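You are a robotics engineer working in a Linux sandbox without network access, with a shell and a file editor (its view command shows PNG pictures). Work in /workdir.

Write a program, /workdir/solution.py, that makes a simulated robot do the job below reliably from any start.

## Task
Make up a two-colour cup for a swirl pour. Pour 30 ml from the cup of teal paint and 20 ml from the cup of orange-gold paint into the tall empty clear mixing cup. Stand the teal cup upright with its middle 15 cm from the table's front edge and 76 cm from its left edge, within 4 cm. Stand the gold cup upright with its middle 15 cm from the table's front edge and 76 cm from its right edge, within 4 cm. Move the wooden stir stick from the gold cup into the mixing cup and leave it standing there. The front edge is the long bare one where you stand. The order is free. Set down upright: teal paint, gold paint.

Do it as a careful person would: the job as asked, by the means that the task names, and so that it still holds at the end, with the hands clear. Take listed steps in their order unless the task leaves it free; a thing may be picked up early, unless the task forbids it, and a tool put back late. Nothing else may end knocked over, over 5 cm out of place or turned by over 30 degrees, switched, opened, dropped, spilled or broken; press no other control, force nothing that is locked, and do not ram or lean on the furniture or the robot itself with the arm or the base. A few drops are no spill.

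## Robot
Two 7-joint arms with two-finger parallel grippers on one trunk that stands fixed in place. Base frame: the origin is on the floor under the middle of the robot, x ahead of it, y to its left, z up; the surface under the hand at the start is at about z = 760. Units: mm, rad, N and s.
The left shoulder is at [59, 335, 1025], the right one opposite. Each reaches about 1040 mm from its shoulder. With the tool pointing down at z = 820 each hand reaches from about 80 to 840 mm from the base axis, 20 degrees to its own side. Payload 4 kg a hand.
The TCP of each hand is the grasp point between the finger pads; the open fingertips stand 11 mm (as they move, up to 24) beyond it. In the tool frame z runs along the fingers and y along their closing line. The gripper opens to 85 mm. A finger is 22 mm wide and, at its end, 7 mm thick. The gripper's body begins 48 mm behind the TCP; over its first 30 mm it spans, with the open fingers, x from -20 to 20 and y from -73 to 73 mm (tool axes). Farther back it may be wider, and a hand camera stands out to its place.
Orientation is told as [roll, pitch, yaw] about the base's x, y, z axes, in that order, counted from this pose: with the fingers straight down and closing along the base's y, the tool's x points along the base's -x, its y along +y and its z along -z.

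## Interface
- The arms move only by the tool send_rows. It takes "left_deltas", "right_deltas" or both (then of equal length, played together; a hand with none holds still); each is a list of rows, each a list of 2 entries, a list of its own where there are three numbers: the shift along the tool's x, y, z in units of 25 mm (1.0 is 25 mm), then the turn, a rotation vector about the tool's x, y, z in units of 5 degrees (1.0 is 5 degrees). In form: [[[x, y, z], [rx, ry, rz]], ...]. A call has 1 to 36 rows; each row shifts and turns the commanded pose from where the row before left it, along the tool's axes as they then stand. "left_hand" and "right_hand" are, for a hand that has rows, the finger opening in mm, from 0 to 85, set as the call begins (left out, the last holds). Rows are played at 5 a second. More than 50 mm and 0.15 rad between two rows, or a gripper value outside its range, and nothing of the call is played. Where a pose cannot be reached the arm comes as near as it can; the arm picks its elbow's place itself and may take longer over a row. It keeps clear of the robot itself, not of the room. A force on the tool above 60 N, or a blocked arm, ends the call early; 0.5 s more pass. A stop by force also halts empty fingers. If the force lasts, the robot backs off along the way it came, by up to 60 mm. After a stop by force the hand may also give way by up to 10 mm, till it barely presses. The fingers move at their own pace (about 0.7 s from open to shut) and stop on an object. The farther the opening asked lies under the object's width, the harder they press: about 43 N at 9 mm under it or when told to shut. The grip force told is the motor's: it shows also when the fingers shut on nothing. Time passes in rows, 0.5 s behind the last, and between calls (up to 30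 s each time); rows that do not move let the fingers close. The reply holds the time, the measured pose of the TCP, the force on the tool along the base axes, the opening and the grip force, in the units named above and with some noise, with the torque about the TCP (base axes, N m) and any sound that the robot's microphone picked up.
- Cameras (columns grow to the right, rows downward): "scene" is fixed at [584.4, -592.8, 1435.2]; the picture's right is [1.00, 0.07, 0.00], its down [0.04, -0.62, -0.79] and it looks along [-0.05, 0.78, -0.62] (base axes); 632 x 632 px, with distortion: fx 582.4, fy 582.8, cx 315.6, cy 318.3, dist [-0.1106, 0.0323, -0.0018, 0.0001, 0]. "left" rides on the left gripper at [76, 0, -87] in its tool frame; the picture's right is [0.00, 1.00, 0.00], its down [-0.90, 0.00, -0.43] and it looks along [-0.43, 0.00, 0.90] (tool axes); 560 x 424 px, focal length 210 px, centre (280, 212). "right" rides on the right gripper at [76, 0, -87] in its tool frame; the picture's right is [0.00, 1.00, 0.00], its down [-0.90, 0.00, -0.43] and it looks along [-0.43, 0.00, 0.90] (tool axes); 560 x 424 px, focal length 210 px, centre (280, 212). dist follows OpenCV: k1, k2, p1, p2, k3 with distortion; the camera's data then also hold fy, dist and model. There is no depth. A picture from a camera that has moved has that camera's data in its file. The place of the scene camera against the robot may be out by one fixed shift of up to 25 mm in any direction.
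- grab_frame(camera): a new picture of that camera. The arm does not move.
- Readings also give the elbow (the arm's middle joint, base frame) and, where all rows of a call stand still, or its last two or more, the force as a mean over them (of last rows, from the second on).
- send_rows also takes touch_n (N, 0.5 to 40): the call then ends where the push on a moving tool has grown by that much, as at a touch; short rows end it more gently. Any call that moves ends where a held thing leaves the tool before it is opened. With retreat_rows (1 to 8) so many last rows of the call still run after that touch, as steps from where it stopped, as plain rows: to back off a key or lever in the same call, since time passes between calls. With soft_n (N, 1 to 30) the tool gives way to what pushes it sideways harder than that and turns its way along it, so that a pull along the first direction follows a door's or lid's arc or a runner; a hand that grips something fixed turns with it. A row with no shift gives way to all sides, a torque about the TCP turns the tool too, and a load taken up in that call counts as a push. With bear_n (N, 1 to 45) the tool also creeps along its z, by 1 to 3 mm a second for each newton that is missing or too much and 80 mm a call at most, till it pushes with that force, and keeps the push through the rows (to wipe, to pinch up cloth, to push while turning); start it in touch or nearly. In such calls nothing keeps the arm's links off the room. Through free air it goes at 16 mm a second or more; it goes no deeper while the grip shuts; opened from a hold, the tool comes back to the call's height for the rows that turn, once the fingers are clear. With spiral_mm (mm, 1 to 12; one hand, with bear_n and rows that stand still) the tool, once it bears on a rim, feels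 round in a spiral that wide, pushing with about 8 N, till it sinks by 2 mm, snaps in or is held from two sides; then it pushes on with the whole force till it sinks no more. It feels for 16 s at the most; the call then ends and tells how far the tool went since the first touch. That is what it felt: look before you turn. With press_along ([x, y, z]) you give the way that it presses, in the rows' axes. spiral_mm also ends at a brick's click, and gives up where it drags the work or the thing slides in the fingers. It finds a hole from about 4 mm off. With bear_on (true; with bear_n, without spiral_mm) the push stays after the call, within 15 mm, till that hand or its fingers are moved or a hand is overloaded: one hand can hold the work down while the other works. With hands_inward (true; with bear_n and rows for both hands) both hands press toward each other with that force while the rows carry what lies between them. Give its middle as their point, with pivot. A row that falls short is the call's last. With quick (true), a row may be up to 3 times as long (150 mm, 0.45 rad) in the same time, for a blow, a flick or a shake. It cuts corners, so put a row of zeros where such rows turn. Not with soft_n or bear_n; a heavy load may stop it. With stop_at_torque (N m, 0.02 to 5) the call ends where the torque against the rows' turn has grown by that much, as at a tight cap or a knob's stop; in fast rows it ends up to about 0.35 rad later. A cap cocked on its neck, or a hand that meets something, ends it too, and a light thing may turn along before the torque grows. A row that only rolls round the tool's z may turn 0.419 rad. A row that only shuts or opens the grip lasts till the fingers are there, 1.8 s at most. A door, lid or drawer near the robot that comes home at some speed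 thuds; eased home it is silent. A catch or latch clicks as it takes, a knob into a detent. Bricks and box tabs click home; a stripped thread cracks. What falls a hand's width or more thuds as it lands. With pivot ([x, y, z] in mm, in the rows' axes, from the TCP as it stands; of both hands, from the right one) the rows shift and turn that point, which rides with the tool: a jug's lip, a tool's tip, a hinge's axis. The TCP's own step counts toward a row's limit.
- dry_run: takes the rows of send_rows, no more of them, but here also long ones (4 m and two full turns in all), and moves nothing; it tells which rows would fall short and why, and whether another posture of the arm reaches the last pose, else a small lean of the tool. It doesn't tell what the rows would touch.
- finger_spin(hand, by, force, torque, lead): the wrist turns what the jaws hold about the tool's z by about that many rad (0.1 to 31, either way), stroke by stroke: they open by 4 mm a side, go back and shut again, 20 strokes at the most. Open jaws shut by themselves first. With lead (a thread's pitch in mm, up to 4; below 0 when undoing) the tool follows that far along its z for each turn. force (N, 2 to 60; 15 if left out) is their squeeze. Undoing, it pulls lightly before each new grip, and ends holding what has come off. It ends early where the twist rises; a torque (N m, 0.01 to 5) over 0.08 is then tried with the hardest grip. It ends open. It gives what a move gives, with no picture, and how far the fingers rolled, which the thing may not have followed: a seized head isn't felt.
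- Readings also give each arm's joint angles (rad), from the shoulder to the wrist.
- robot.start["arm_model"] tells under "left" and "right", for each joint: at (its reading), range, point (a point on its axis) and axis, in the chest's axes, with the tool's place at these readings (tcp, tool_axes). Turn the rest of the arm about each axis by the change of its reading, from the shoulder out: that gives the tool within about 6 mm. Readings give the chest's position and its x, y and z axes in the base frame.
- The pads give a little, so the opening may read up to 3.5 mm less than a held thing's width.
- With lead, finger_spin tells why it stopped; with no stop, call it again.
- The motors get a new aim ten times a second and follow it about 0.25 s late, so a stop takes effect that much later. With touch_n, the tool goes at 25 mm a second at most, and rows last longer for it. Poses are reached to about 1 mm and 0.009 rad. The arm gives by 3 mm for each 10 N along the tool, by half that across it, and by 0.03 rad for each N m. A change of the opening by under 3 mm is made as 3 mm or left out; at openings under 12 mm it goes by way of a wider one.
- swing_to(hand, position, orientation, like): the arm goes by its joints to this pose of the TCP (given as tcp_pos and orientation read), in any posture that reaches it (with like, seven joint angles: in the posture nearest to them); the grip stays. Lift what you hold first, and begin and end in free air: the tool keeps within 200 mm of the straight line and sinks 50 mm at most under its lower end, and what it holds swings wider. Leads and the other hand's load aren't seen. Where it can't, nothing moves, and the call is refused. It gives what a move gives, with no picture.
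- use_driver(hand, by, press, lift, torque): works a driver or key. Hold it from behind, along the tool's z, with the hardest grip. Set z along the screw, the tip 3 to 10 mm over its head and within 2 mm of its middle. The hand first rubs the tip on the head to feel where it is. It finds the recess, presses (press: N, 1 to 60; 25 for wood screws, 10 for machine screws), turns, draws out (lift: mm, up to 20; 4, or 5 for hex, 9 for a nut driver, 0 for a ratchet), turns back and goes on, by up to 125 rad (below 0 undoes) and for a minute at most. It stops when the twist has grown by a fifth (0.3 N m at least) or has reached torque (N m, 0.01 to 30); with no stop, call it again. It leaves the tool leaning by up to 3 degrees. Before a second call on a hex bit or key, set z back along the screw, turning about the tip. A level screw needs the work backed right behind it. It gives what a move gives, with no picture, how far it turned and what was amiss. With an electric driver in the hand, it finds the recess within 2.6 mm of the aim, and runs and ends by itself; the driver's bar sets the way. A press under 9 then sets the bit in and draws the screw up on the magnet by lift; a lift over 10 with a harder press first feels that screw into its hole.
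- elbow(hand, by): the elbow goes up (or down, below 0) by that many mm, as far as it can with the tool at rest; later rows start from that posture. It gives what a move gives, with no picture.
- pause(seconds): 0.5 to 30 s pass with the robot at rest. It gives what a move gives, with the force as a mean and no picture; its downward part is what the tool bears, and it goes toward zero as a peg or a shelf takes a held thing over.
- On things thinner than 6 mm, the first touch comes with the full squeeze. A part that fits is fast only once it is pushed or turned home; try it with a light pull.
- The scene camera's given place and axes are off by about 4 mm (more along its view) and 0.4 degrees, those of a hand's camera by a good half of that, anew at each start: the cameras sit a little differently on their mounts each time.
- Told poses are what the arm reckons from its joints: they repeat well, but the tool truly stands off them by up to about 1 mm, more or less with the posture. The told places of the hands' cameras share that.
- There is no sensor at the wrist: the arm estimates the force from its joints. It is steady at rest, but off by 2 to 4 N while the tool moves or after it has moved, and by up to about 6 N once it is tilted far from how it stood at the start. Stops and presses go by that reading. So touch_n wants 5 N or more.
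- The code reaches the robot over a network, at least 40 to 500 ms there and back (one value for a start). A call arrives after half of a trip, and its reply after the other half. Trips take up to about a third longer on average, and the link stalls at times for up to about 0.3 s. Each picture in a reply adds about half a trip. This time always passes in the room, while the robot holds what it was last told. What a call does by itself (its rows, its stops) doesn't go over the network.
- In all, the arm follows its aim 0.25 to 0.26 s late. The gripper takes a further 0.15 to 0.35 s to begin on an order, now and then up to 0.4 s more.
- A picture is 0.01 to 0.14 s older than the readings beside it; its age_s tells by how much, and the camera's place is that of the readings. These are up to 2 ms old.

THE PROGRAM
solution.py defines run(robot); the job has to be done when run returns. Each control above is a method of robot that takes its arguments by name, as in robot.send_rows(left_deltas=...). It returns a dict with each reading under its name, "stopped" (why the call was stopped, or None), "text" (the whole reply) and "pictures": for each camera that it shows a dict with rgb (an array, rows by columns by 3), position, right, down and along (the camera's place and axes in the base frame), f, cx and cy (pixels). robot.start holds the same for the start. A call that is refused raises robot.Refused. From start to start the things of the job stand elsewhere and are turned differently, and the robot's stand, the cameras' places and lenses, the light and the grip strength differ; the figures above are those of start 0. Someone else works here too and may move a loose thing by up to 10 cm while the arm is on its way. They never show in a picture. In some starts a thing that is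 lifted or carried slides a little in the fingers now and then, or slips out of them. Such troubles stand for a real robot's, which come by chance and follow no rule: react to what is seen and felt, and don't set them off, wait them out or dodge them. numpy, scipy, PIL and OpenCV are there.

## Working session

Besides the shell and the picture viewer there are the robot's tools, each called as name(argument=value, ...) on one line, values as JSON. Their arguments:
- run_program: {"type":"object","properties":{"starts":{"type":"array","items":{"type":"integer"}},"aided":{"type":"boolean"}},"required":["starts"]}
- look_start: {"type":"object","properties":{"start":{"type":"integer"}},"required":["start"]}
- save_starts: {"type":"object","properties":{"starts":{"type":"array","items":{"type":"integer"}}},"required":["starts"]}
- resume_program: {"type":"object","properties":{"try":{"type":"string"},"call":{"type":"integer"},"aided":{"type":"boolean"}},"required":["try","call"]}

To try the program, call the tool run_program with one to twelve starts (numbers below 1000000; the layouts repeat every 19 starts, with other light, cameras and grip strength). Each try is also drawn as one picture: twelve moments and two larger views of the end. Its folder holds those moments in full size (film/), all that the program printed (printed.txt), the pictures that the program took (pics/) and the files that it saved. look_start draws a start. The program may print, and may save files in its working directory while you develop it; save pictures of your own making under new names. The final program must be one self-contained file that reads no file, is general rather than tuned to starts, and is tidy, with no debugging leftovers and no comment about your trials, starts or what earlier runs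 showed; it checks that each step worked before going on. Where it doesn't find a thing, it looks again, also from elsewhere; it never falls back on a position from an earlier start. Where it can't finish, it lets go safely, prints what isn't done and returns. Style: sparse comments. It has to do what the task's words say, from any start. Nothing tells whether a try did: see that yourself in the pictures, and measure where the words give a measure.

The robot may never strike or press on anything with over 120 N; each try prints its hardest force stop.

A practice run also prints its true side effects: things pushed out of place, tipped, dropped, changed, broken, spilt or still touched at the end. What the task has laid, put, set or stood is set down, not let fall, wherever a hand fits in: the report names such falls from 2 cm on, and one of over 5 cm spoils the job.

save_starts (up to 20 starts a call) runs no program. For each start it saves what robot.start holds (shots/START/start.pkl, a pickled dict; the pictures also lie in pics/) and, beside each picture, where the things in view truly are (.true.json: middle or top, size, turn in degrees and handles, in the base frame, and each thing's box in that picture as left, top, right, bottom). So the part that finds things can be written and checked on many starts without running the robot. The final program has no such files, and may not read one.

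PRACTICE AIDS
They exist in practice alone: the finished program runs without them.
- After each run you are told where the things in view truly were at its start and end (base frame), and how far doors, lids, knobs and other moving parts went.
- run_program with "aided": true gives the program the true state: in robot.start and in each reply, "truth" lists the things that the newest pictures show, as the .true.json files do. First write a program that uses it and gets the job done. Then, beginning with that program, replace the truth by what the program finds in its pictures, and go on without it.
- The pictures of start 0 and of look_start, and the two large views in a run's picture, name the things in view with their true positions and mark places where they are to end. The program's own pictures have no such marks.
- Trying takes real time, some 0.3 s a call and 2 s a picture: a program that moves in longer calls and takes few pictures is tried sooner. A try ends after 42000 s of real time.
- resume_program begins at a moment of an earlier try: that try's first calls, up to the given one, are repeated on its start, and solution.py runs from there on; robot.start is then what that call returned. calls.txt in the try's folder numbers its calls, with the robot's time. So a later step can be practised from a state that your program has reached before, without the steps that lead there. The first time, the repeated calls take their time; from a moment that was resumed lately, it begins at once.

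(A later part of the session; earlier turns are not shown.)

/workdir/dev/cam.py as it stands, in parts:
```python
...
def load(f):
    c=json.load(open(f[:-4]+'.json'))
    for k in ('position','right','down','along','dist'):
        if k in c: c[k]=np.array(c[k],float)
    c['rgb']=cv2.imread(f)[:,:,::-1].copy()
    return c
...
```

run_program(starts=[3,5,7,8,11], aided=true)

```text
start 3: the program ran to its end; ended at 542 s after 326 calls; force stops 0; side effects: none; picture: runs/022_start3/film.png
truly, at the start (base frame, mm): teal paint cup middle [771.0, 154.0, 806.0], turned -90.0 degrees; empty mixing cup middle [642.0, 15.0, 806.0], turned 111.0 degrees; bare table front top [417.0, 0.0, 760.0], turned -90.0 degrees; gold paint cup middle [784.0, -130.0, 806.0], turned -90.0 degrees; gold stir stick middle [781.0, -111.0, 831.0], turned -173.0 degrees; cup pour top [642.0, 15.0, 766.0], turned 111.0 degrees
truly, at the end (base frame, mm): teal paint cup middle [443.0, 156.0, 804.0], turned -85.0 degrees; empty mixing cup middle [642.0, 15.0, 806.0], turned 111.0 degrees; bare table front top [417.0, 0.0, 760.0], turned -90.0 degrees; gold paint cup middle [441.0, -143.0, 804.0], turned -66.0 degrees; gold stir stick middle [640.0, 33.0, 830.0], turned -175.0 degrees; cup pour top [642.0, 15.0, 766.0], turned 111.0 degrees; kitchen scale tare button middle [589.0, -555.0, 781.0], slid to -0.0 (shut 0.0, open 2.0); kitchen scale middle [675.0, -500.0, 771.0], turned -90.0 degrees; small riser cup middle [670.0, 550.0, 788.0], turned -90.0 degrees; teal stir stick middle [449.0, 173.0, 828.0], turned 167.0 degrees; copper stir stick middle [766.0, 273.0, 830.0], turned -169.0 degrees; white stir stick middle [773.0, -248.0, 825.0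], turned -103.0 degrees; copper paint cup middle [769.0, 255.0, 806.0], turned -90.0 degrees; measuring jug middle [797.0, -265.0, 822.0], turned 133.0 degrees; blank canvas middle [755.0, 635.0, 819.0], turned -90.0 degrees; small riser cup middle [670.0, 720.0, 788.0], turned -90.0 degrees
truly, parts that move: spinner switch turns from -12 (shut) to 12 (open) degrees: -12 at the start, -12 to -12 on the way, -12 at the end; kitchen scale tare button slides from 0 (shut) to 2 (open) mm: -0 at the start, -0 to -0 on the way, -0 at the end; spinner plate turns from 0 (shut) to 360 (open) degrees: -0 at the start, -0 to -0 on the way, -0 at the end; gold bottle lid turns from 0 (shut) to 150 (open) degrees: 0 at the start, 0 to 0 on the way, 0 at the end
FAULT place
Looking again: the teal cup is not where it was.
FAULT pour
Looking again: the mixing cup is not where it was.
Poured 30.0 ml of teal paint (90 g before, 57 g after).
Poured 19.1 ml of gold paint (68 g before, 47 g after).
FAULT stand_stick
Looking again: the mixing cup is not where it was.
The job is done.

start 5: the program ran to its end; ended at 567 s after 357 calls; force stops 0; side effects: none; picture: runs/022_start5/film.png
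truly, at the start (base frame, mm): teal paint cup middle [721.0, 104.0, 806.0], turned -90.0 degrees; empty mixing cup middle [557.0, -46.0, 806.0], turned 179.0 degrees; bare table front top [367.0, -50.0, 760.0], turned -90.0 degrees; gold paint cup middle [733.0, -180.0, 806.0], turned -90.0 degrees; gold stir stick middle [731.0, -161.0, 831.0], turned -173.0 degrees; small riser cup middle [620.0, 670.0, 788.0], turned -90.0 degrees; small riser cup middle [620.0, 500.0, 788.0], turned -90.0 degrees; blank canvas middle [705.0, 585.0, 819.0], turned -90.0 degrees; drip tray middle [705.0, 585.0, 773.0], turned -90.0 degrees; small riser cup middle [790.0, 670.0, 788.0], turned -90.0 degrees
truly, at the end (base frame, mm): teal paint cup middle [391.0, 106.0, 804.0], turned -74.0 degrees; empty mixing cup middle [557.0, -46.0, 806.0], turned 179.0 degrees; bare table front top [367.0, -50.0, 760.0], turned -90.0 degrees; gold paint cup middle [386.0, -197.0, 804.0], turned -66.0 degrees; gold stir stick middle [553.0, -25.0, 833.0], turned -170.0 degrees; cup pour top [557.0, -46.0, 766.0], turned 179.0 degrees; kitchen scale tare button middle [539.0, -605.0, 781.0], slid to -0.0 (shut 0.0, open 2.0); kitchen scale middle [625.0, -550.0, 771.0], turned -90.0 degrees; small riser cup middle [620.0, 500.0, 788.0], turned -90.0 degrees; copper stir stick middle [716.0, 223.0, 830.0], turned -168.0 degrees; white stir stick middle [723.0, -298.0, 825.0], turned -103.0 degrees; copper paint cup middle [719.0, 205.0, 806.0], turned -90.0 degrees; measuring jug middle [747.0, -315.0, 822.0], turned 133.0 degrees; teal stir stick middle [385.0, 124.0, 828.0], turned -165.0 degrees; blank canvas middle [705.0, 585.0, 819.0], turned -90.0 degrees; small riser cup middle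 [790.0, 500.0, 788.0], turned -90.0 degrees
truly, parts that move: spinner switch turns from -12 (shut) to 12 (open) degrees: -12 at the start, -12 to -12 on the way, -12 at the end; kitchen scale tare button slides from 0 (shut) to 2 (open) mm: -0 at the start, -0 to -0 on the way, -0 at the end; spinner plate turns from 0 (shut) to 360 (open) degrees: -0 at the start, -0 to -0 on the way, -0 at the end; gold bottle lid turns from 0 (shut) to 150 (open) degrees: 0 at the start, 0 to 0 on the way, 0 at the end
FAULT draw_stick
Looking again: the teal cup is not where it was.
FAULT pour
Looking again: the mixing cup is not where it was.
Poured 29.1 ml of teal paint (68 g before, 36 g after).
FAULT place
Looking again: the gold cup is not where it was.
FAULT pour
Looking again: the gold cup is not where it was.
Poured 18.2 ml of gold paint (61 g before, 41 g after).
The job is done.

start 7: the program ran to its end; ended at 561 s after 342 calls; force stops 0; side effects: none; picture: runs/022_start7/film.png
truly, at the start (base frame, mm): teal paint cup middle [721.0, 104.0, 806.0], turned -90.0 degrees; empty mixing cup middle [599.0, -31.0, 806.0], turned 90.0 degrees; bare table front top [367.0, -50.0, 760.0], turned -90.0 degrees; gold paint cup middle [733.0, -180.0, 806.0], turned -90.0 degrees; gold stir stick middle [731.0, -161.0, 831.0], turned -173.0 degrees; cup pour top [599.0, -31.0, 766.0], turned 90.0 degrees; white stir stick middle [723.0, -298.0, 825.0], turned -103.0 degrees; berry stir stick middle [723.0, -69.0, 831.0], turned -171.0 degrees
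truly, at the end (base frame, mm): teal paint cup middle [394.0, 100.0, 804.0], turned -81.0 degrees; empty mixing cup middle [599.0, -31.0, 806.0], turned 90.0 degrees; bare table front top [367.0, -50.0, 760.0], turned -90.0 degrees; gold paint cup middle [393.0, -192.0, 804.0], turned -86.0 degrees; gold stir stick middle [599.0, -10.0, 833.0], turned -180.0 degrees; cup pour top [599.0, -31.0, 766.0], turned 90.0 degrees; kitchen scale tare button middle [539.0, -605.0, 781.0], slid to -0.0 (shut 0.0, open 2.0); kitchen scale middle [625.0, -550.0, 771.0], turned -90.0 degrees; small riser cup middle [620.0, 500.0, 788.0], turned -90.0 degrees; copper stir stick middle [716.0, 223.0, 830.0], turned -168.0 degrees; white stir stick middle [723.0, -298.0, 825.0], turned -103.0 degrees; copper paint cup middle [719.0, 205.0, 806.0], turned -90.0 degrees; measuring jug middle [747.0, -315.0, 822.0], turned 133.0 degrees; teal stir stick middle [393.0, 119.0, 828.0], turned -179.0 degrees; blank canvas middle [705.0, 585.0, 819.0], turned -90.0 degrees; small riser cup middle [790.0, 500.0, 788.0], turned -90.0 degrees
truly, parts that move: kitchen scale tare button slides from 0 (shut) to 2 (open) mm: -0 at the start, -0 to -0 on the way, -0 at the end; spinner plate turns from 0 (shut) to 360 (open) degrees: -0 at the start, -0 to -0 on the way, -0 at the end; spinner switch turns from -12 (shut) to 12 (open) degrees: -12 at the start, -12 to -12 on the way, -12 at the end; gold bottle lid turns from 0 (shut) to 150 (open) degrees: 0 at the start, 0 to 0 on the way, 0 at the end
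FAULT carry
Looking again: injected drop.
Poured 29.1 ml of teal paint (67 g before, 35 g after).
FAULT draw_stick
Looking again: the left hand did not arrive (out of reach).
FAULT weigh
Looking again: the scale could not be read.
Poured 19.1 ml of gold paint (68 g before, 47 g after).
The job is done.

start 8: the program ran to its end; ended at 415 s after 272 calls; force stops 0; side effects: none; picture: runs/022_start8/film.png
truly, at the start (base frame, mm): teal paint cup middle [771.0, 154.0, 806.0], turned -90.0 degrees; empty mixing cup middle [614.0, 17.0, 806.0], turned 97.0 degrees; bare table front top [417.0, 0.0, 760.0], turned -90.0 degrees; gold paint cup middle [784.0, -130.0, 806.0], turned -90.0 degrees; gold stir stick middle [781.0, -111.0, 831.0], turned -173.0 degrees; cup pour top [614.0, 17.0, 766.0], turned 97.0 degrees; teal stir stick middle [773.0, 174.0, 831.0], turned 176.0 degrees; copper stir stick middle [766.0, 274.0, 831.0], turned -169.0 degrees; white stir stick middle [773.0, -248.0, 825.0], turned -103.0 degrees
truly, at the end (base frame, mm): teal paint cup middle [442.0, 151.0, 804.0], turned -84.0 degrees; empty mixing cup middle [614.0, 17.0, 806.0], turned 97.0 degrees; bare table front top [417.0, 0.0, 760.0], turned -90.0 degrees; gold paint cup middle [443.0, -146.0, 804.0], turned -80.0 degrees; gold stir stick middle [445.0, 399.0, 761.0], turned -179.0 degrees; cup pour top [614.0, 17.0, 766.0], turned 97.0 degrees; kitchen scale tare button middle [589.0, -555.0, 781.0], slid to -0.0 (shut 0.0, open 2.0); kitchen scale middle [675.0, -500.0, 771.0], turned -90.0 degrees; small riser cup middle [670.0, 550.0, 788.0], turned -90.0 degrees; teal stir stick middle [446.0, 169.0, 828.0], turned 171.0 degrees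; copper stir stick middle [766.0, 273.0, 830.0], turned -169.0 degrees; white stir stick middle [773.0, -248.0, 825.0], turned -103.0 degrees; copper paint cup middle [769.0, 255.0, 806.0], turned -90.0 degrees; measuring jug middle [797.0, -265.0, 822.0], turned 133.0 degrees; blank canvas middle [755.0, 635.0, 819.0], turned -90.0 degrees; drip tray middle [755.0, 635.0, 773.0], turned -90.0 degrees
truly, parts that move: spinner switch turns from -12 (shut) to 12 (open) degrees: -12 at the start, -12 to -12 on the way, -12 at the end; kitchen scale tare button slides from 0 (shut) to 2 (open) mm: -0 at the start, -0 to -0 on the way, -0 at the end; spinner plate turns from 0 (shut) to 360 (open) degrees: -0 at the start, -0 to -0 on the way, -0 at the end; gold bottle lid turns from 0 (shut) to 150 (open) degrees: 0 at the start, 0 to 0 on the way, 0 at the end
FAULT take_cup
Poured 29.1 ml of teal paint (75 g before, 43 g after).
Poured 18.2 ml of gold paint (70 g before, 50 g after).
FAULT stand_stick
Looking again: injected no insert.
Looking again: injected no insert.
Looking again: injected no insert.
Giving up on the gold cup: injected no insert.
Not done: standing the stick in the mixing cup.

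start 11: the program ran to its end; ended at 611 s after 372 calls; force stops 0; side effects: spilled 20 ml or g; something was spilt; picture: runs/022_start11/film.png
truly, at the start (base frame, mm): teal paint cup middle [771.0, 154.0, 806.0], turned -90.0 degrees; empty mixing cup middle [613.0, -18.0, 806.0], turned -96.0 degrees; bare table front top [417.0, 0.0, 760.0], turned -90.0 degrees; gold paint cup middle [784.0, -130.0, 806.0], turned -90.0 degrees; gold stir stick middle [781.0, -111.0, 831.0], turned -173.0 degrees; cup pour top [613.0, -18.0, 766.0], turned -96.0 degrees
truly, at the end (base frame, mm): teal paint cup middle [469.0, 198.0, 804.0], turned -53.0 degrees; empty mixing cup middle [613.0, -19.0, 806.0], turned -96.0 degrees; bare table front top [417.0, 0.0, 760.0], turned -90.0 degrees; gold paint cup middle [412.0, -107.0, 804.0], turned -15.0 degrees; gold stir stick middle [605.0, 2.0, 833.0], turned -157.0 degrees; cup pour top [613.0, -19.0, 766.0], turned -96.0 degrees; kitchen scale tare button middle [589.0, -555.0, 781.0], slid to -0.0 (shut 0.0, open 2.0); teal stir stick middle [474.0, 216.0, 829.0], turned 170.0 degrees; kitchen scale middle [675.0, -500.0, 771.0], turned -90.0 degrees; small riser cup middle [670.0, 550.0, 788.0], turned -90.0 degrees; copper stir stick middle [766.0, 273.0, 830.0], turned -169.0 degrees; white stir stick middle [773.0, -248.0, 825.0], turned -103.0 degrees; copper paint cup middle [769.0, 255.0, 806.0], turned -90.0 degrees; measuring jug middle [797.0, -265.0, 822.0], turned 133.0 degrees; blank canvas middle [755.0, 635.0, 819.0], turned -90.0 degrees; drip tray middle [755.0, 635.0, 773.0], turned -90.0 degrees
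truly, parts that move: spinner switch turns from -12 (shut) to 12 (open) degrees: -12 at the start, -12 to -12 on the way, -12 at the end; kitchen scale tare button slides from 0 (shut) to 2 (open) mm: -0 at the start, -0 to -0 on the way, -0 at the end; spinner plate turns from 0 (shut) to 360 (open) degrees: -0 at the start, -0 to -0 on the way, -0 at the end; gold bottle lid turns from 0 (shut) to 150 (open) degrees: 0 at the start, 0 to 0 on the way, 0 at the end
Poured 29.1 ml of teal paint (73 g before, 41 g after).
FAULT place
SPILL 41.0 20.0
Poured 20.9 ml of gold paint (64 g before, 41 g after).
FAULT check_place
The job is done.
```

```bash
cd /workdir; ls src; python3 - <<'E'
import json,numpy as np
np.set_printoptions(suppress=True,precision=2,linewidth=200)
L=json.load(open('runs/022_start7/log.json'))
for e in L:
    if e['name']=='gold' and e['tag'] in('view_stick','draw_stick'): print(round(e['clock']),e['tag'],e['sticks'],np.round(e['pose'][0]),np.array(e['joints']))
E
awk '{print}' runs/022_start7/calls.txt | cut -c1-150 | sed -n '186,212p'
```

```text
a_core.py
b_see.py
c_arm.py
d_job.py
y_faults.py
z_dev.py
332 view_stick {'teal': 92.0} [ 314. -171.  981.] [ 0.94  0.6  -0.56  1.4   0.69  1.18 -1.48]
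334 draw_stick {'teal': 92.0, 'gold': 90.0} [ 387. -115.  937.] [ 0.12  0.67 -0.93  1.75  0.32  0.55 -1.06]
553 view_stick {'mixing': 90.0, 'teal': 92.0} [ 321. -172.  981.] [ 0.85  0.64 -0.72  1.39  0.79  1.23 -1.53]
556 view_stick {'mixing': 90.0, 'teal': 92.0} [ 352. -104.  980.] [ 0.33  0.55 -1.03  1.7   0.76  0.92 -0.75]
186 323.0 s send_rows
187 323.2 s grab_frame
188 327.6 s send_rows
189 331.7 s send_rows
190 331.9 s grab_frame
191 332.3 s dry_run
192 334.2 s send_rows
193 334.4 s grab_frame
194 335.8 s pause
195 338.7 s send_rows
196 340.4 s send_rows
197 341.5 s send_rows
198 343.8 s send_rows
199 344.0 s dry_run
200 348.5 s send_rows
201 348.7 s dry_run
202 351.4 s send_rows
203 351.6 s grab_frame
204 353.0 s pause
205 354.7 s send_rows
206 354.9 s grab_frame
207 357.6 s send_rows
208 359.3 s send_rows
209 360.8 s send_rows
210 364.5 s send_rows
211 365.7 s pause
212 367.8 s send_rows
```

```bash
cd /workdir; cat src/d_job.py
```

```text
class Job:
    def __init__(self, robot):
        self.left, self.right = Arm(robot, 'left'), Arm(robot, 'right')
        self.front = self.goals = None      # the middle of the table's front edge; where the paint cups belong
        self.display = self.plate = None    # the display's middle and heading; the spot to weigh on
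        self.cups, self.others = {}, []     # places by name; places and outlines of the bystanders
        self.sticks = {}                    # by cup, the azimuth that its stick leans to
        self.held = None                    # arm, name, way and slant of the cup in hand
        self.stick_grip = None              # azimuth, side and slant of the stick in the left hand
        self.poured = dict.fromkeys(MILLILITRES, 0.0)

    # Where things are

    def rim(self, xy):
        on_scale = np.all(np.abs(xy - self.plate) < [100, 75])
        return at(xy, (SCALE_Z if on_scale else TABLE_Z) + CUP_HEIGHT)

    def obstacles(self, without=None):
        return self.others + [(xy, STICK_CUP if name in self.sticks else BARE_CUP)
                              for name, xy in self.cups.items() if name != without]

    def measure_table(self):
        corners = []
        for arm in (self.left, self.right):
            for x, y in ((470, 700), (380, 620), (560, 780), (560, 600), (380, 800)):
                arm.swing([x, y * arm.side, 1040], aim(75 * arm.side, 60))
                if (corner := find_corner(arm.look(), arm.side)) is not None:
                    corners.append(corner)
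                    break
            else:
                raise Trouble(f"the table's {arm.name} corner was not found")
        left, right = corners
        leftward, ahead = (level(bearing(left - right) - a)[:2] for a in (0, 90))
        self.front = (left + right) / 2
        self.goals = {'teal': left - leftward * FROM_SIDE + ahead * FROM_FRONT,
                      'gold': right + leftward * FROM_SIDE + ahead * FROM_FRONT}
        self.park(self.left)

    def find_scale(self):
        for x, y in itertools.product((170, 260), (-480, -380, -600, -150, 100)):
            self.right.go((at(self.front + [x, y], 1020), aim(0, 62)), width=0)
            shot = self.right.look()
            if (rough := find_display(shot, shot['position'], 200, range(-30, 31, 6))) and self.fix_scale(shot, *rough):
                return
        raise Trouble('the scale was not found')

    def fix_scale(self, shot, near, heading):
        if found := find_display(shot, near, 14, heading + np.arange(-4, 5)):
            self.display = found
            self.plate = found[0] + level(found[1])[:2] * 90
        return bool(found)

    def sweep(self, centre):
        """Three pictures of a place from different sides, or from as near as the right hand gets."""
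        shots = []
        for offset, heading in (([-150, -140], 15), ([-190, -40], 0), ([-150, 60], 0)):
            xy = np.clip(centre + offset, [230, -720], [720, self.front[1] + 190])
            with contextlib.suppress(Trouble):
                self.right.go((at(xy, 1020), aim(heading, 62)), width=0)
            shots.append(self.right.look())
        return shots

    def survey(self):
        centre, shots = self.front + [380, 0], []
        for offset in ([50, 20], [-50, 0], [110, -60], [-160, 0]):
            shots += self.sweep(centre + offset)
            jugs = find_rims(shots, centre, TABLE_Z + JUG_HEIGHT, 420, 0.5, JUG_R)
            self.cups, self.others = {}, [(xy, JUG) for _, xy in jugs]
            for score, xy in find_rims(shots, centre, TABLE_Z + CUP_HEIGHT, 420, 0.44):
                if any(apart(xy, other) < 65 for other, _ in self.obstacles()):
                    continue
                kind = content(shots, self.rim(xy))
                name = 'mixing' if kind == 'nothing' else kind
                if name == 'other' or name in self.cups or score < 0.5:
                    self.others.append((xy, STICK_CUP))
                else:
                    self.cups[name] = xy
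            leans = {name: find_stick(shots, self.rim(xy)) for name, xy in self.cups.items() if name != 'mixing'}
            self.sticks = {name: azimuth for name, azimuth in leans.items() if azimuth is not None}
            if len(self.cups) == 3 and len(self.sticks) == 2:
                break
        self.park(self.right)
        if missing := {'teal', 'gold', 'mixing'} - set(self.cups):
            raise Trouble(f"the {' and the '.join(sorted(missing))} cup was not found")

    def search(self, name):
        """Finds a cup again, near where it last was."""
        last, shots = self.cups[name], []
        for offset in ([0, 0], [60, 70], [-30, -90]):
            shots += self.sweep(last + offset)
            found = []
            for z in (TABLE_Z + CUP_HEIGHT, SCALE_Z + CUP_HEIGHT):
                for score, xy in find_rims(shots, last, z, 150, 0.46):
                    if self.rim(xy)[2] == z and all(apart(xy, other) > 60 for other, _ in self.obstacles(name)):
                        kind = content(shots, self.rim(xy))
                        if name in (kind, 'mixing'):
                            found.append((score + (apart(xy, last) < 12) - (kind == 'other') / 4, xy))
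            if found:
                self.cups[name] = max(found, key=lambda f: f[0])[1]
                if (azimuth := find_stick(shots, self.rim(self.cups[name]))) is not None:
                    self.sticks[name] = azimuth
                return
        raise Trouble(f'the {name} cup was not found again')

    def confirm(self, shot, name, within, least=0.45):
        """Where the picture shows a cup's rim, if that is near enough to where it should be."""
        xy = self.cups[name]
        rims = find_rims([shot], xy, self.rim(xy)[2], 45, least, spacing=4)
        for score, found in rims:
            if apart(found, xy) <= within and score > 0.85 * rims[0][0]:
                return found
        raise Trouble(f'the {name} cup is not where it was')

    # Moving the cups

    def park(self, arm):
        p, R = arm.goal
        arm.go((at(p, max(p[2], 940)), R), (at([520, self.front[1] + 420 * arm.side], 985), aim(-10 * arm.side, 70)))

    def carry_poses(self, name, end, way, end_way, slant):
        points = route(self.cups[name], end, self.obstacles(name))
        floors = np.interp(apart(points, self.plate), [170, 215], [SCALE_Z, TABLE_Z])
        ways = np.linspace(way, end_way, len(points))
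        return [hold_pose(at(xy, z + CUP_HEIGHT + CARRY_HEIGHT), w, slant) for xy, z, w in zip(points, floors, ways)]

    def plan_pinch(self, arm, name, end):
        """The first grip with room to go in by the cup's wall and to carry it on."""
        xy, around = self.cups[name], self.obstacles(name)
        grips, stick = [(way, POUR_SLANT) for way in (-65, -50, -80, -35, -100, -20, -120, 0)], []
        if name in self.sticks:
            away = bearing(xy - arm.shoulder[:2])
            grips = [(away + np.sign(slant) * way, slant) for slant in np.array([-15, -28, 15, 28]) * arm.side
                     for way in (-35, -20, -50, -5, -65, 10, -80, 25)]
            points = stick_points(self.rim(xy), self.sticks[name], range(40, 151, 10), (-6, 0, 6))
            stick = [(p[:2], ([TABLE_Z, p[2]], [2, 2])) for p in points.reshape(-1, 3)]
        for gap, (way, slant) in itertools.product((6, 2), grips):
            hold = hold_pose(self.rim(xy), way, slant)
            down = between([*way_out(hold, way)[::-1], hold], 8, 8)
            if not arm.spans(down) or clearance(down, hand_spheres(STRADDLE), around + stick) < gap:
                continue
            for end_way in way - np.sign(slant) * np.array([0, 35, 70]):
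                carry = self.carry_poses(name, end, way, end_way, slant)
                if (arm.spans(carry + way_out(carry[-1], end_way))
                        and clearance(carry, hand_spheres(5, slant), around) >= gap
                        and arm.reaches([down[0], hold] + carry)):
                    return way, slant, end_way
        raise Trouble(f'there is no room to take the {name} cup')

    def holds_cup(self):
        return self.held is not None and 3 < self.held[0].width() < 11

    def take_cup(self, arm, name, end):
        way, slant, end_way = self.plan_pinch(arm, name, end)
        arm.go(way_out(hold_pose(self.rim(self.cups[name]), way, slant), way)[-1], width=STRADDLE)
        self.cups[name] = self.confirm(arm.look(), name, 12)
        hold = hold_pose(self.rim(self.cups[name]), way, slant)
        low, high, view = way_out(hold, way)
        arm.settle()
        with arm.or_back_to(high, view):
            arm.go(high, low, step=18)
            self.confirm(arm.look(), name, 7, least=0.35)
            arm.go(hold, step=5, touch_n=8.0)
        arm.grip(0)
        self.held = arm, name, way, slant
        if not self.holds_cup():
            raise Trouble(f'the fingers missed the wall of the {name} cup')
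        return end_way

    def carry(self, end, end_way):
        arm, name, way, slant = self.held
        poses = self.carry_poses(name, end, way, end_way, slant)
        try:
            arm.go(poses[0], step=4)
            if self.holds_cup():
                arm.go(*poses[1:])
            if not self.holds_cup():
                raise Trouble(f'the {name} cup slipped out')
        except Trouble:
            self.retrace(poses)
            raise
        self.cups[name], self.held = end, (arm, name, end_way, slant)
        if name in self.sticks:
            self.sticks[name] += end_way - way

    def retrace(self, poses):
        """Brings the cup back to the first of these poses or, if it has left the hand, notes where."""
        arm, name, _, slant = self.held
        p, R = arm.pose()
        if self.holds_cup():
            nearest = np.argmin([apart(p, q) for q, _ in poses])
            arm.go(*poses[nearest::-1], step=22, angle=5)
        else:
            grip, axes = wall_pinch(slant)
            self.cups[name] = (p - R @ axes.T @ grip)[:2]

    def let_go(self):
        arm, name, way, slant = self.held
        if self.holds_cup():
            arm.settle()
            arm.lower(hold_pose(self.rim(self.cups[name]), way, slant))
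        arm.grip(STRADDLE)
        self.held = None
        arm.go(*way_out(arm.goal, way), step=14)

    def move_cup(self, arm, name, end, end_way=None):
        planned = end_way if self.held else self.take_cup(arm, name, end)
        self.carry(end, planned if end_way is None else end_way)
        self.let_go()
        self.cups[name] = self.confirm(arm.look(), name, 35)

    def place(self, name):
        """Stands a paint cup where it belongs."""
        arm = self.left if name == 'teal' and name in self.sticks else self.right
        for _ in range(3):
            if apart(self.cups[name], self.goals[name]) < 18:
                return self.park(arm)
            self.move_cup(arm, name, self.goals[name])
        raise Trouble(f'the {name} cup does not stay in its place')

    # The sticks

    def workable(self, poses, width, without=None):
        path = between([self.left.goal, *poses], 20, 8)
        return (self.left.spans(path[2:] + poses) and self.left.reaches(poses)
                and clearance(path[1:] + poses, hand_spheres(width), self.obstacles(without)) >= 5)

    def view_stick(self, name):
        """Looks into a cup from above, and tells whether a stick stands in it."""
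        self.sticks.pop(name, None)
        for offset, heading in (([-70, 20], -10), ([-40, 90], -50)):
            self.left.go((at(self.cups[name] + offset, 980), aim(heading, 70)), width=26)
            shot = self.left.look()
            self.cups[name] = self.confirm(shot, name, 14)
            if (azimuth := find_stick([shot], self.rim(self.cups[name]))) is not None:
                self.sticks[name] = azimuth
                return True
        return False

    def holds_stick(self):
        return self.stick_grip is not None and self.left.width() > 0.7

    def draw_stick(self, name):
        """Takes the stick out of a cup, if one is in it, and holds it aside."""
        if self.stick_grip:
            return
        if not self.view_stick(name):
            print(f'No stick is in the {name} cup.')
            return self.park(self.left)
        arm, rim, azimuth = self.left, self.rim(self.cups[name]), self.sticks[name]
        for side, slant in itertools.product((1, -1), (0, 20, -20, 40, -40)):
            pinch = stick_pose(stick_foot(rim, azimuth), azimuth, STICK_LEAN, side, slant)
            out = stick_pose(rim + UP * 20, azimuth, 20, side, slant)
            if self.workable([backed(pinch, 50), pinch, out], 26, name):
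                break
        else:
            raise Trouble(f'there is no room to take the stick from the {name} cup')
        arm.go(backed(pinch, 50), step=25)
        self.confirm(arm.look(), name, 12)
        arm.settle()
        with arm.or_back_to(backed(pinch, 50)):
            arm.go(pinch, step=5, touch_n=8.0)
            arm.grip(0)
            if not 0.7 < arm.width() < 4:
                arm.grip(26)
                raise Trouble(f'the fingers missed the stick in the {name} cup')
        del self.sticks[name]
        self.stick_grip = azimuth, side, slant
        arm.go(shifted(pinch, UP * 8), step=4)
        arm.go(out, step=15)
        if not self.holds_stick():
            raise Trouble(f'the stick slipped back into the {name} cup')
        self.hold_stick_aside()

    def hold_stick_aside(self):
        azimuth, side, slant = self.stick_grip
        foot = at(self.front + [230, 370], TABLE_Z + CUP_HEIGHT + 20)
        for azimuth in (azimuth, 90, 45, 135, 0, 180, -45):
            aside = stick_pose(foot, azimuth, 20, side, slant)
            up = at(self.left.goal[0], max(self.left.goal[0][2], aside[0][2])), self.left.goal[1]
            if self.workable([up, aside], 2):
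                return self.left.go(up, aside, step=30)
        raise Trouble('there is no room to hold the stick aside')

    def stand_stick(self, name):
        if self.stick_grip:
            self.insert_stick(name)
        if not self.view_stick(name):
            raise Trouble(f'no stick is seen standing in the {name} cup')
        self.park(self.left)

    def insert_stick(self, name):
        arm, (first, side, slant) = self.left, self.stick_grip

        def poses(azimuth):
            foot = self.rim(self.cups[name]) - level(azimuth) * 11
            return [stick_pose(foot + UP * height, azimuth, 24, side, slant) for height in (20, -64, -83)]

        turns = first + np.array([0, 30, -30, 60, -60, 90, -90])
        azimuth = next((a for a in turns if self.workable(poses(a), 2, name)), None)
        if azimuth is None:
            raise Trouble(f'there is no room to stand the stick in the {name} cup')
        arm.go(poses(azimuth)[0], step=30)
        self.cups[name] = self.confirm(arm.look(), name, 14, least=0.4)
        arm.settle()
        if not self.holds_stick():
            raise Trouble('the stick slipped out')
        arm.go(*poses(azimuth)[:2], step=15)
        arm.lower(poses(azimuth)[2])
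        arm.grip(30)
        self.stick_grip = None
        arm.go(backed(arm.goal, 55), step=12)

    def lay_stick_down(self):
        """The last resort for a stick that no cup will take."""
        _, side, slant = self.stick_grip
        foot = at(self.front + [150, 330], TABLE_Z)
        self.left.go(stick_pose(foot + UP * 110, 90, 20, side, slant), stick_pose(foot + UP * 15, 90, 65, side, slant), step=20)
        self.left.lower(shifted(self.left.goal, -UP * 18))
        self.left.grip(30)
        self.stick_grip = None
        self.left.go(backed(self.left.goal, 55), step=12)

    # Dosing

    def weigh(self, name):
        arm = self.right
        if self.held or apart(self.cups[name], self.plate) > 35:
            self.move_cup(arm, name, self.plate, -65)
        for heading, z in ((-25, 900), (-25, 850), (-55, 900), (0, 880)):
            arm.go((at(self.display[0] - level(heading)[:2] * 57, 935), aim(heading, 65)), width=60)
            arm.go((at(arm.goal[0], z), arm.goal[1]))
            readings = [read_display(shot, *self.display) for shot in (arm.look() for _ in range(3))
                        if self.fix_scale(shot, *self.display)]
            readings = [grams for grams in readings if grams]
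            if len(readings) > 1 and np.ptp(readings) <= 1:
                arm.go((at(arm.goal[0], 940), arm.goal[1]))
                return float(np.mean(readings))
        self.find_scale()
        raise Trouble('the scale could not be read')

    def plan_pour(self):
        """Where to wait beside the mixing cup, the lip's way, and the poses from there up over it."""
        arm, name, way_now, _ = self.held
        rim = self.rim(self.cups['mixing'])
        for way, side in itertools.product((-100, -115, -85, -130), (-120, -150, -90, 180, 150, 120)):
            station = (rim + level(side) * 120)[:2]
            carry = self.carry_poses(name, station, way_now, way, POUR_SLANT)
            rise = [carry[-1], hold_pose(at(station, rim[2] + 101), way, tilt=20), pour_pose(rim, way, 35)]
            tip = [pour_pose(rim, way, tilt) for tilt in (50, 60, 70, 86)]
            path = carry + between(rise + tip, 15, 5)
            if (arm.spans(path) and clearance(path, hand_spheres(5, POUR_SLANT), self.obstacles(name)) >= 6
                    and arm.reaches(carry[::3] + rise + tip)):
                return station, way, rise
        raise Trouble('there is no room to pour')

    def pour(self, name, tilt):
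        arm = self.right
        self.take_cup(arm, name, self.cups[name])
        station, way, rise = self.plan_pour()
        self.carry(station, way)
        self.cups['mixing'] = self.confirm(arm.look(), 'mixing', 14, least=0.38)

        def tipped(*tilts):
            return [pour_pose(self.rim(self.cups['mixing']), way, t) for t in tilts]

        try:
            arm.go(*rise[1:], step=22, angle=5)
            self.confirm(arm.look(), 'mixing', 12, least=0.3)
            arm.settle()
            if not self.holds_cup():
                raise Trouble(f'the {name} cup slipped out')
            arm.go(*tipped(35, 50), step=15, angle=5)
            arm.play(tipped(*np.linspace(50, tilt, 11)[1:], *[tilt] * 18, *np.linspace(tilt, 45, 9)[1:]))
            arm.go(*tipped(35, 35, 35), step=22, angle=5)
        finally:
            self.retrace(between(rise[:1] + rise + tipped(50), 22, 5))

    def dose(self, name):
        full = grams = self.retry(self.weigh, name)
        remaining, steeper = full - MILLILITRES[name] * DENSITY, 0.0
        for _ in range(6):
            # The thick paint runs by some 3 g or not at all.
            if grams - remaining < 2.5:
                break
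            try:
                self.pour(name, pour_tilt(grams, remaining) + steeper)
                tipped = True
            except Trouble as trouble:
                self.recover(name, trouble)
                tipped = False
            before, grams = grams, self.retry(self.weigh, name)
            self.poured[name] = (full - grams) / DENSITY
            if tipped and before - grams < 1:
                steeper += 0.8
        print(f'Poured {self.poured[name]:.1f} ml of {name} paint ({full:.0f} g before, {grams:.0f} g after).')

    # The whole job

    def free_hands(self):
        if self.held:
            self.let_go()
        if self.holds_stick():
            self.hold_stick_aside()
        else:
            self.stick_grip = None
        for arm in [self.right] if self.stick_grip else [self.left, self.right]:
            self.park(arm)
            arm.swing(*arm.goal)

    def recover(self, name, trouble):
        print(f'Looking again: {trouble}.')
        self.free_hands()
        for cup in dict.fromkeys((name, 'mixing')):
            self.search(cup)
        self.park(self.right)

    def retry(self, step, name):
        for _ in range(3):
            try:
                return step(name)
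            except Trouble as trouble:
                self.recover(name, trouble)
        return step(name)

    def add_colour(self, name, stick_into):
        try:
            self.retry(self.place, name)
            self.retry(self.draw_stick, name)
            self.dose(name)
            self.retry(self.place, name)
            if self.stick_grip:
                self.retry(self.stand_stick, stick_into)
        except Trouble as trouble:
            print(f'Giving up on the {name} cup: {trouble}.')
            self.free_hands()
            for cup in (stick_into, name):
                with contextlib.suppress(Trouble):
                    if self.holds_stick():
                        self.stand_stick(cup)
            if self.holds_stick():
                self.lay_stick_down()
            self.free_hands()

    def check_place(self, name):
        self.view_stick(name)
        self.park(self.left)
        if apart(self.cups[name], self.goals[name]) > 25:
            self.place(name)

    def undone(self):
        items = [f'pouring {ml:.0f} ml of {name} paint ({self.poured[name]:.0f} ml are in)'
                 for name, ml in MILLILITRES.items() if abs(self.poured[name] - ml) > 0.15 * ml]
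        items += [f'standing the {name} cup in its place' for name in MILLILITRES
                  if name not in self.cups or apart(self.cups[name], self.goals[name]) > 35]
        return items + ['standing the stick in the mixing cup'] * ('mixing' not in self.sticks)


def run(robot):
    job = Job(robot)
    try:
        job.measure_table()
        job.find_scale()
        job.survey()
        job.add_colour('teal', stick_into='teal')
        job.add_colour('gold', stick_into='mixing')
        for name in MILLILITRES:
            job.retry(job.check_place, name)
    except Trouble as trouble:
        print(f'Stopping: {trouble}.')
        with contextlib.suppress(Trouble):
            if job.front is not None:
                job.free_hands()
    undone = job.undone()
    print(f"Not done: {'; '.join(undone)}." if undone else 'The job is done.')
```

```bash
cd /workdir; ls; wc -l src/*; cat build.sh; cat src/a_core.py
```

```text
build.sh
dev
pics
runs
shots
solution.py
src
start0
  180 src/a_core.py
  153 src/b_see.py
   84 src/c_arm.py
  476 src/d_job.py
   62 src/y_faults.py
   23 src/z_dev.py
  978 total
cd /workdir; cat src/a_core.py src/b_see.py src/c_arm.py src/d_job.py > solution.py; [ "$1" = dev ] && cat src/z_dev.py >> solution.py; python3 -c "import solution"
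"""Makes up a two-colour cup for a swirl pour.

A cup is held by a pinch on its wall, since it would dent in a grip from both sides. The paint is
dosed by weight: its cup is stood on the kitchen scale before and after each pour. The left hand
holds the cup's stir stick meanwhile. Lengths are in mm and angles in degrees, in the base frame.
"""
import contextlib
import itertools

import cv2
import numpy as np
from scipy import ndimage, signal
from scipy.spatial.transform import Rotation as Rot

rad = np.radians
UP = np.array([0.0, 0.0, 1.0])
TOOL_DOWN = np.diag([-1.0, 1.0, -1.0])

MILLILITRES = {'teal': 30.0, 'gold': 20.0}
DENSITY = 1.1
FROM_FRONT, FROM_SIDE = 150.0, 760.0

TABLE_Z, SCALE_Z = 761.0, 780.0
CUP_HEIGHT, RIM_R, TAPER = 88.0, 36.5, 7.5
JUG_HEIGHT, JUG_R = 121.0, 60.0
STICK_LENGTH, STICK_LEAN = 150.0, 30.5
POUR_SLANT, STRADDLE, CARRY_HEIGHT = 15.0, 22.0, 16.0

# Outlines as heights and radii; a stick may lean out of its cup to any side.
BARE_CUP = [762, 846, 847, 850], [23.5, 34.5, 36.5, 36.5]
STICK_CUP = [762, 846, 847, 852, 896], [23.5, 34.5, 36.5, 38, 62]
JUG = [762, 882], [44, 61]


class Trouble(Exception):
    pass


# Geometry. A pose is the TCP's place and a matrix whose columns are the tool's axes.

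def level(azimuth):
    return np.array([np.cos(rad(azimuth)), np.sin(rad(azimuth)), 0.0])


def bearing(v):
    return float(np.degrees(np.arctan2(v[1], v[0])))


def apart(a, b):
    return np.linalg.norm(np.subtract(a, b), axis=-1)


def at(xy, z):
    return np.array([xy[0], xy[1], z], float)


def turn(axis, degrees):
    return Rot.from_rotvec(np.multiply(axis, rad(degrees))).as_matrix()


def tool_axes(x, z):
    return np.column_stack([x, np.cross(z, x), z])


def aim(heading, dip):
    """The fingers along a heading, dipped below level, with the camera on top."""
    return turn(level(heading + 90), dip) @ tool_axes(UP, level(heading))


def shifted(pose, by):
    return pose[0] + by, pose[1]


def backed(pose, by):
    return shifted(pose, -pose[1][:, 2] * by)


def between(poses, step, angle):
    """The poses after the first, filled in so that no step is longer than asked."""
    out = []
    for (p0, R0), (p1, R1) in zip(poses, poses[1:]):
        w = Rot.from_matrix(R1 @ R0.T).as_rotvec()
        n = max(1, int(np.ceil(max(apart(p0, p1) / step, np.linalg.norm(w) / rad(angle)) - 1e-6)))
        s = np.arange(1, n + 1)[:, None] / n
        out += zip(p0 + s * (p1 - p0), Rot.from_rotvec(s * w).as_matrix() @ R0)
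    return out


def wall_pinch(slant):
    """The hand on the wall opposite the lip, in the cup's frame; the slant's sign is the camera's side."""
    down, side = turn([0, 1, 0], -TAPER) @ -UP, np.array([0.0, np.sign(slant), 0.0])
    c, s = np.cos(rad(slant)), np.sin(rad(abs(slant)))
    return np.array([-35.0, 0, 0]) + down * 6 - side * 7 * s, tool_axes(side * c - down * s, down * c + side * s)


def hold_pose(rim, way, slant=POUR_SLANT, tilt=0.0):
    """The hand on a cup whose rim has its middle there and its lip that way."""
    cup = turn(level(way + 90), tilt) @ turn(UP, way)
    p, R = wall_pinch(slant)
    return rim + cup @ p, cup @ R


def way_out(hold, way):
    """Up along the cup's wall, and then back to where the camera sees the whole rim."""
    rise = UP - level(way) * np.tan(rad(TAPER))
    view = UP * 95 - level(bearing(hold[1][:, 0])) * 32
    return [shifted(hold, by) for by in (rise * 40, rise * 75, view)]


def pour_pose(rim, way, tilt):
    """The lip over the middle of another cup, as low as that one's rim allows."""
    lip = rim + UP * np.interp(tilt, [35, 50, 60, 70], [79, 41, 31, 25])
    return hold_pose(lip - turn(level(way + 90), tilt) @ level(way) * RIM_R, way, tilt=tilt)


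def pour_tilt(grams, remaining):
    """The tilt, held for 3.6 s, that brings a cup of paint down to the remaining weight."""
    return 124.34 - 13.325 * np.log(max(remaining, 18)) + 0.469 * np.log(grams - remaining)


def stick_axes(azimuth, lean):
    """Columns: across the blade, through it, and along it towards its top."""
    return tool_axes(level(azimuth - 90), turn(level(azimuth + 90), lean) @ UP)


def stick_foot(rim, azimuth):
    return rim - UP * 83 - level(azimuth) * 18.5


def stick_points(rim, azimuth, along, across):
    """Points on the blade of a stick that leans on a cup's rim."""
    along, across = np.meshgrid(along, across)
    return stick_foot(rim, azimuth) + np.dstack([across, 0 * across, along]) @ stick_axes(azimuth, STICK_LEAN).T


def stick_pose(foot, azimuth, lean, side, slant):
    """The pads on the faces of a stick's top; the fingers slant within the blade's plane."""
    across, _, along = stick_axes(azimuth, lean).T
    c, s = np.cos(rad(slant)), np.sin(rad(slant))
    return foot + along * (STICK_LENGTH - 4), tool_axes(across * side * c + along * s, across * side * s - along * c)


def hand_spheres(width, slant=None):
    """The hand, and a cup held at that slant, as spheres (x, y, z, radius) in the tool's frame."""
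    j, tip = width / 2, np.interp(width, [0, 30, 64, 85], [24, 22.5, 17, 11])
    links = (j + 10, 48), (j + 22, 54), (j / 2 + 44, 76), (60, 100)
    half = [(x, j + 4, tip - d, 5) for x in (-6, 6) for d in (5, 14, 23, 32)]
    half += [(x, y, tip - d, 10) for x in (-5, 5) for y, d in links]
    half += [(0, 0, z, 41) for z in range(-100, -270, -28)]
    half += [(0, 0, -290, 56), (0, 0, -325, 56), (85, 0, -101, 22), (56, 28, -154, 26), (-38, 0, -103, 24)]
    spheres = np.vstack([half, np.multiply(half, [1, -1, 1, 1])])
    if slant is None:
        return spheres
    p, R = wall_pinch(slant)
    rings = (4, 30.5), (30, 27), (56, 23), (82, 19)
    cup = [(*R.T @ (level(a) * r - UP * d - p), 6) for d, r in rings for a in range(0, 360, 20)]
    return np.vstack([spheres, cup])


def clearance(poses, spheres, obstacles):
    points = np.array([p + spheres[:, :3] @ R.T for p, R in poses])
    gap = np.inf
    for xy, (heights, radii) in obstacles:
        beside = apart(points[..., :2], xy) - np.interp(points[..., 2], heights, radii)
        above = points[..., 2] - heights[-1]
        gap = min(gap, (np.hypot(beside.clip(0), above.clip(0)) - spheres[:, 3]).min())
    return gap


def route(start, end, obstacles):
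    """Points of a short way for a cup across the table, with one bend, well clear of what stands there."""
    bends = (start + end) / 2 + np.array(list(itertools.product(range(-300, 61, 30), range(-300, 301, 30))))
    s = np.linspace(0, 1, 30)[:, None, None]
    ways = np.concatenate([start + s * (bends - start), bends + s * (end - bends)])
    gaps = np.min([apart(ways, xy) - np.interp(850, *outline) for xy, outline in obstacles], 0) - RIM_R
    steps = apart(ways[1:], ways[:-1])
    best = (steps * (1 + ((35 - gaps[1:]).clip(0) / 12) ** 2)).sum(0).argmin()
    along = np.r_[0, np.cumsum(steps[:, best])]
    marks = np.linspace(0, along[-1], int(along[-1] / 28) + 2)
    return np.column_stack([np.interp(marks, along, ways[:, best, k]) for k in (0, 1)])
```

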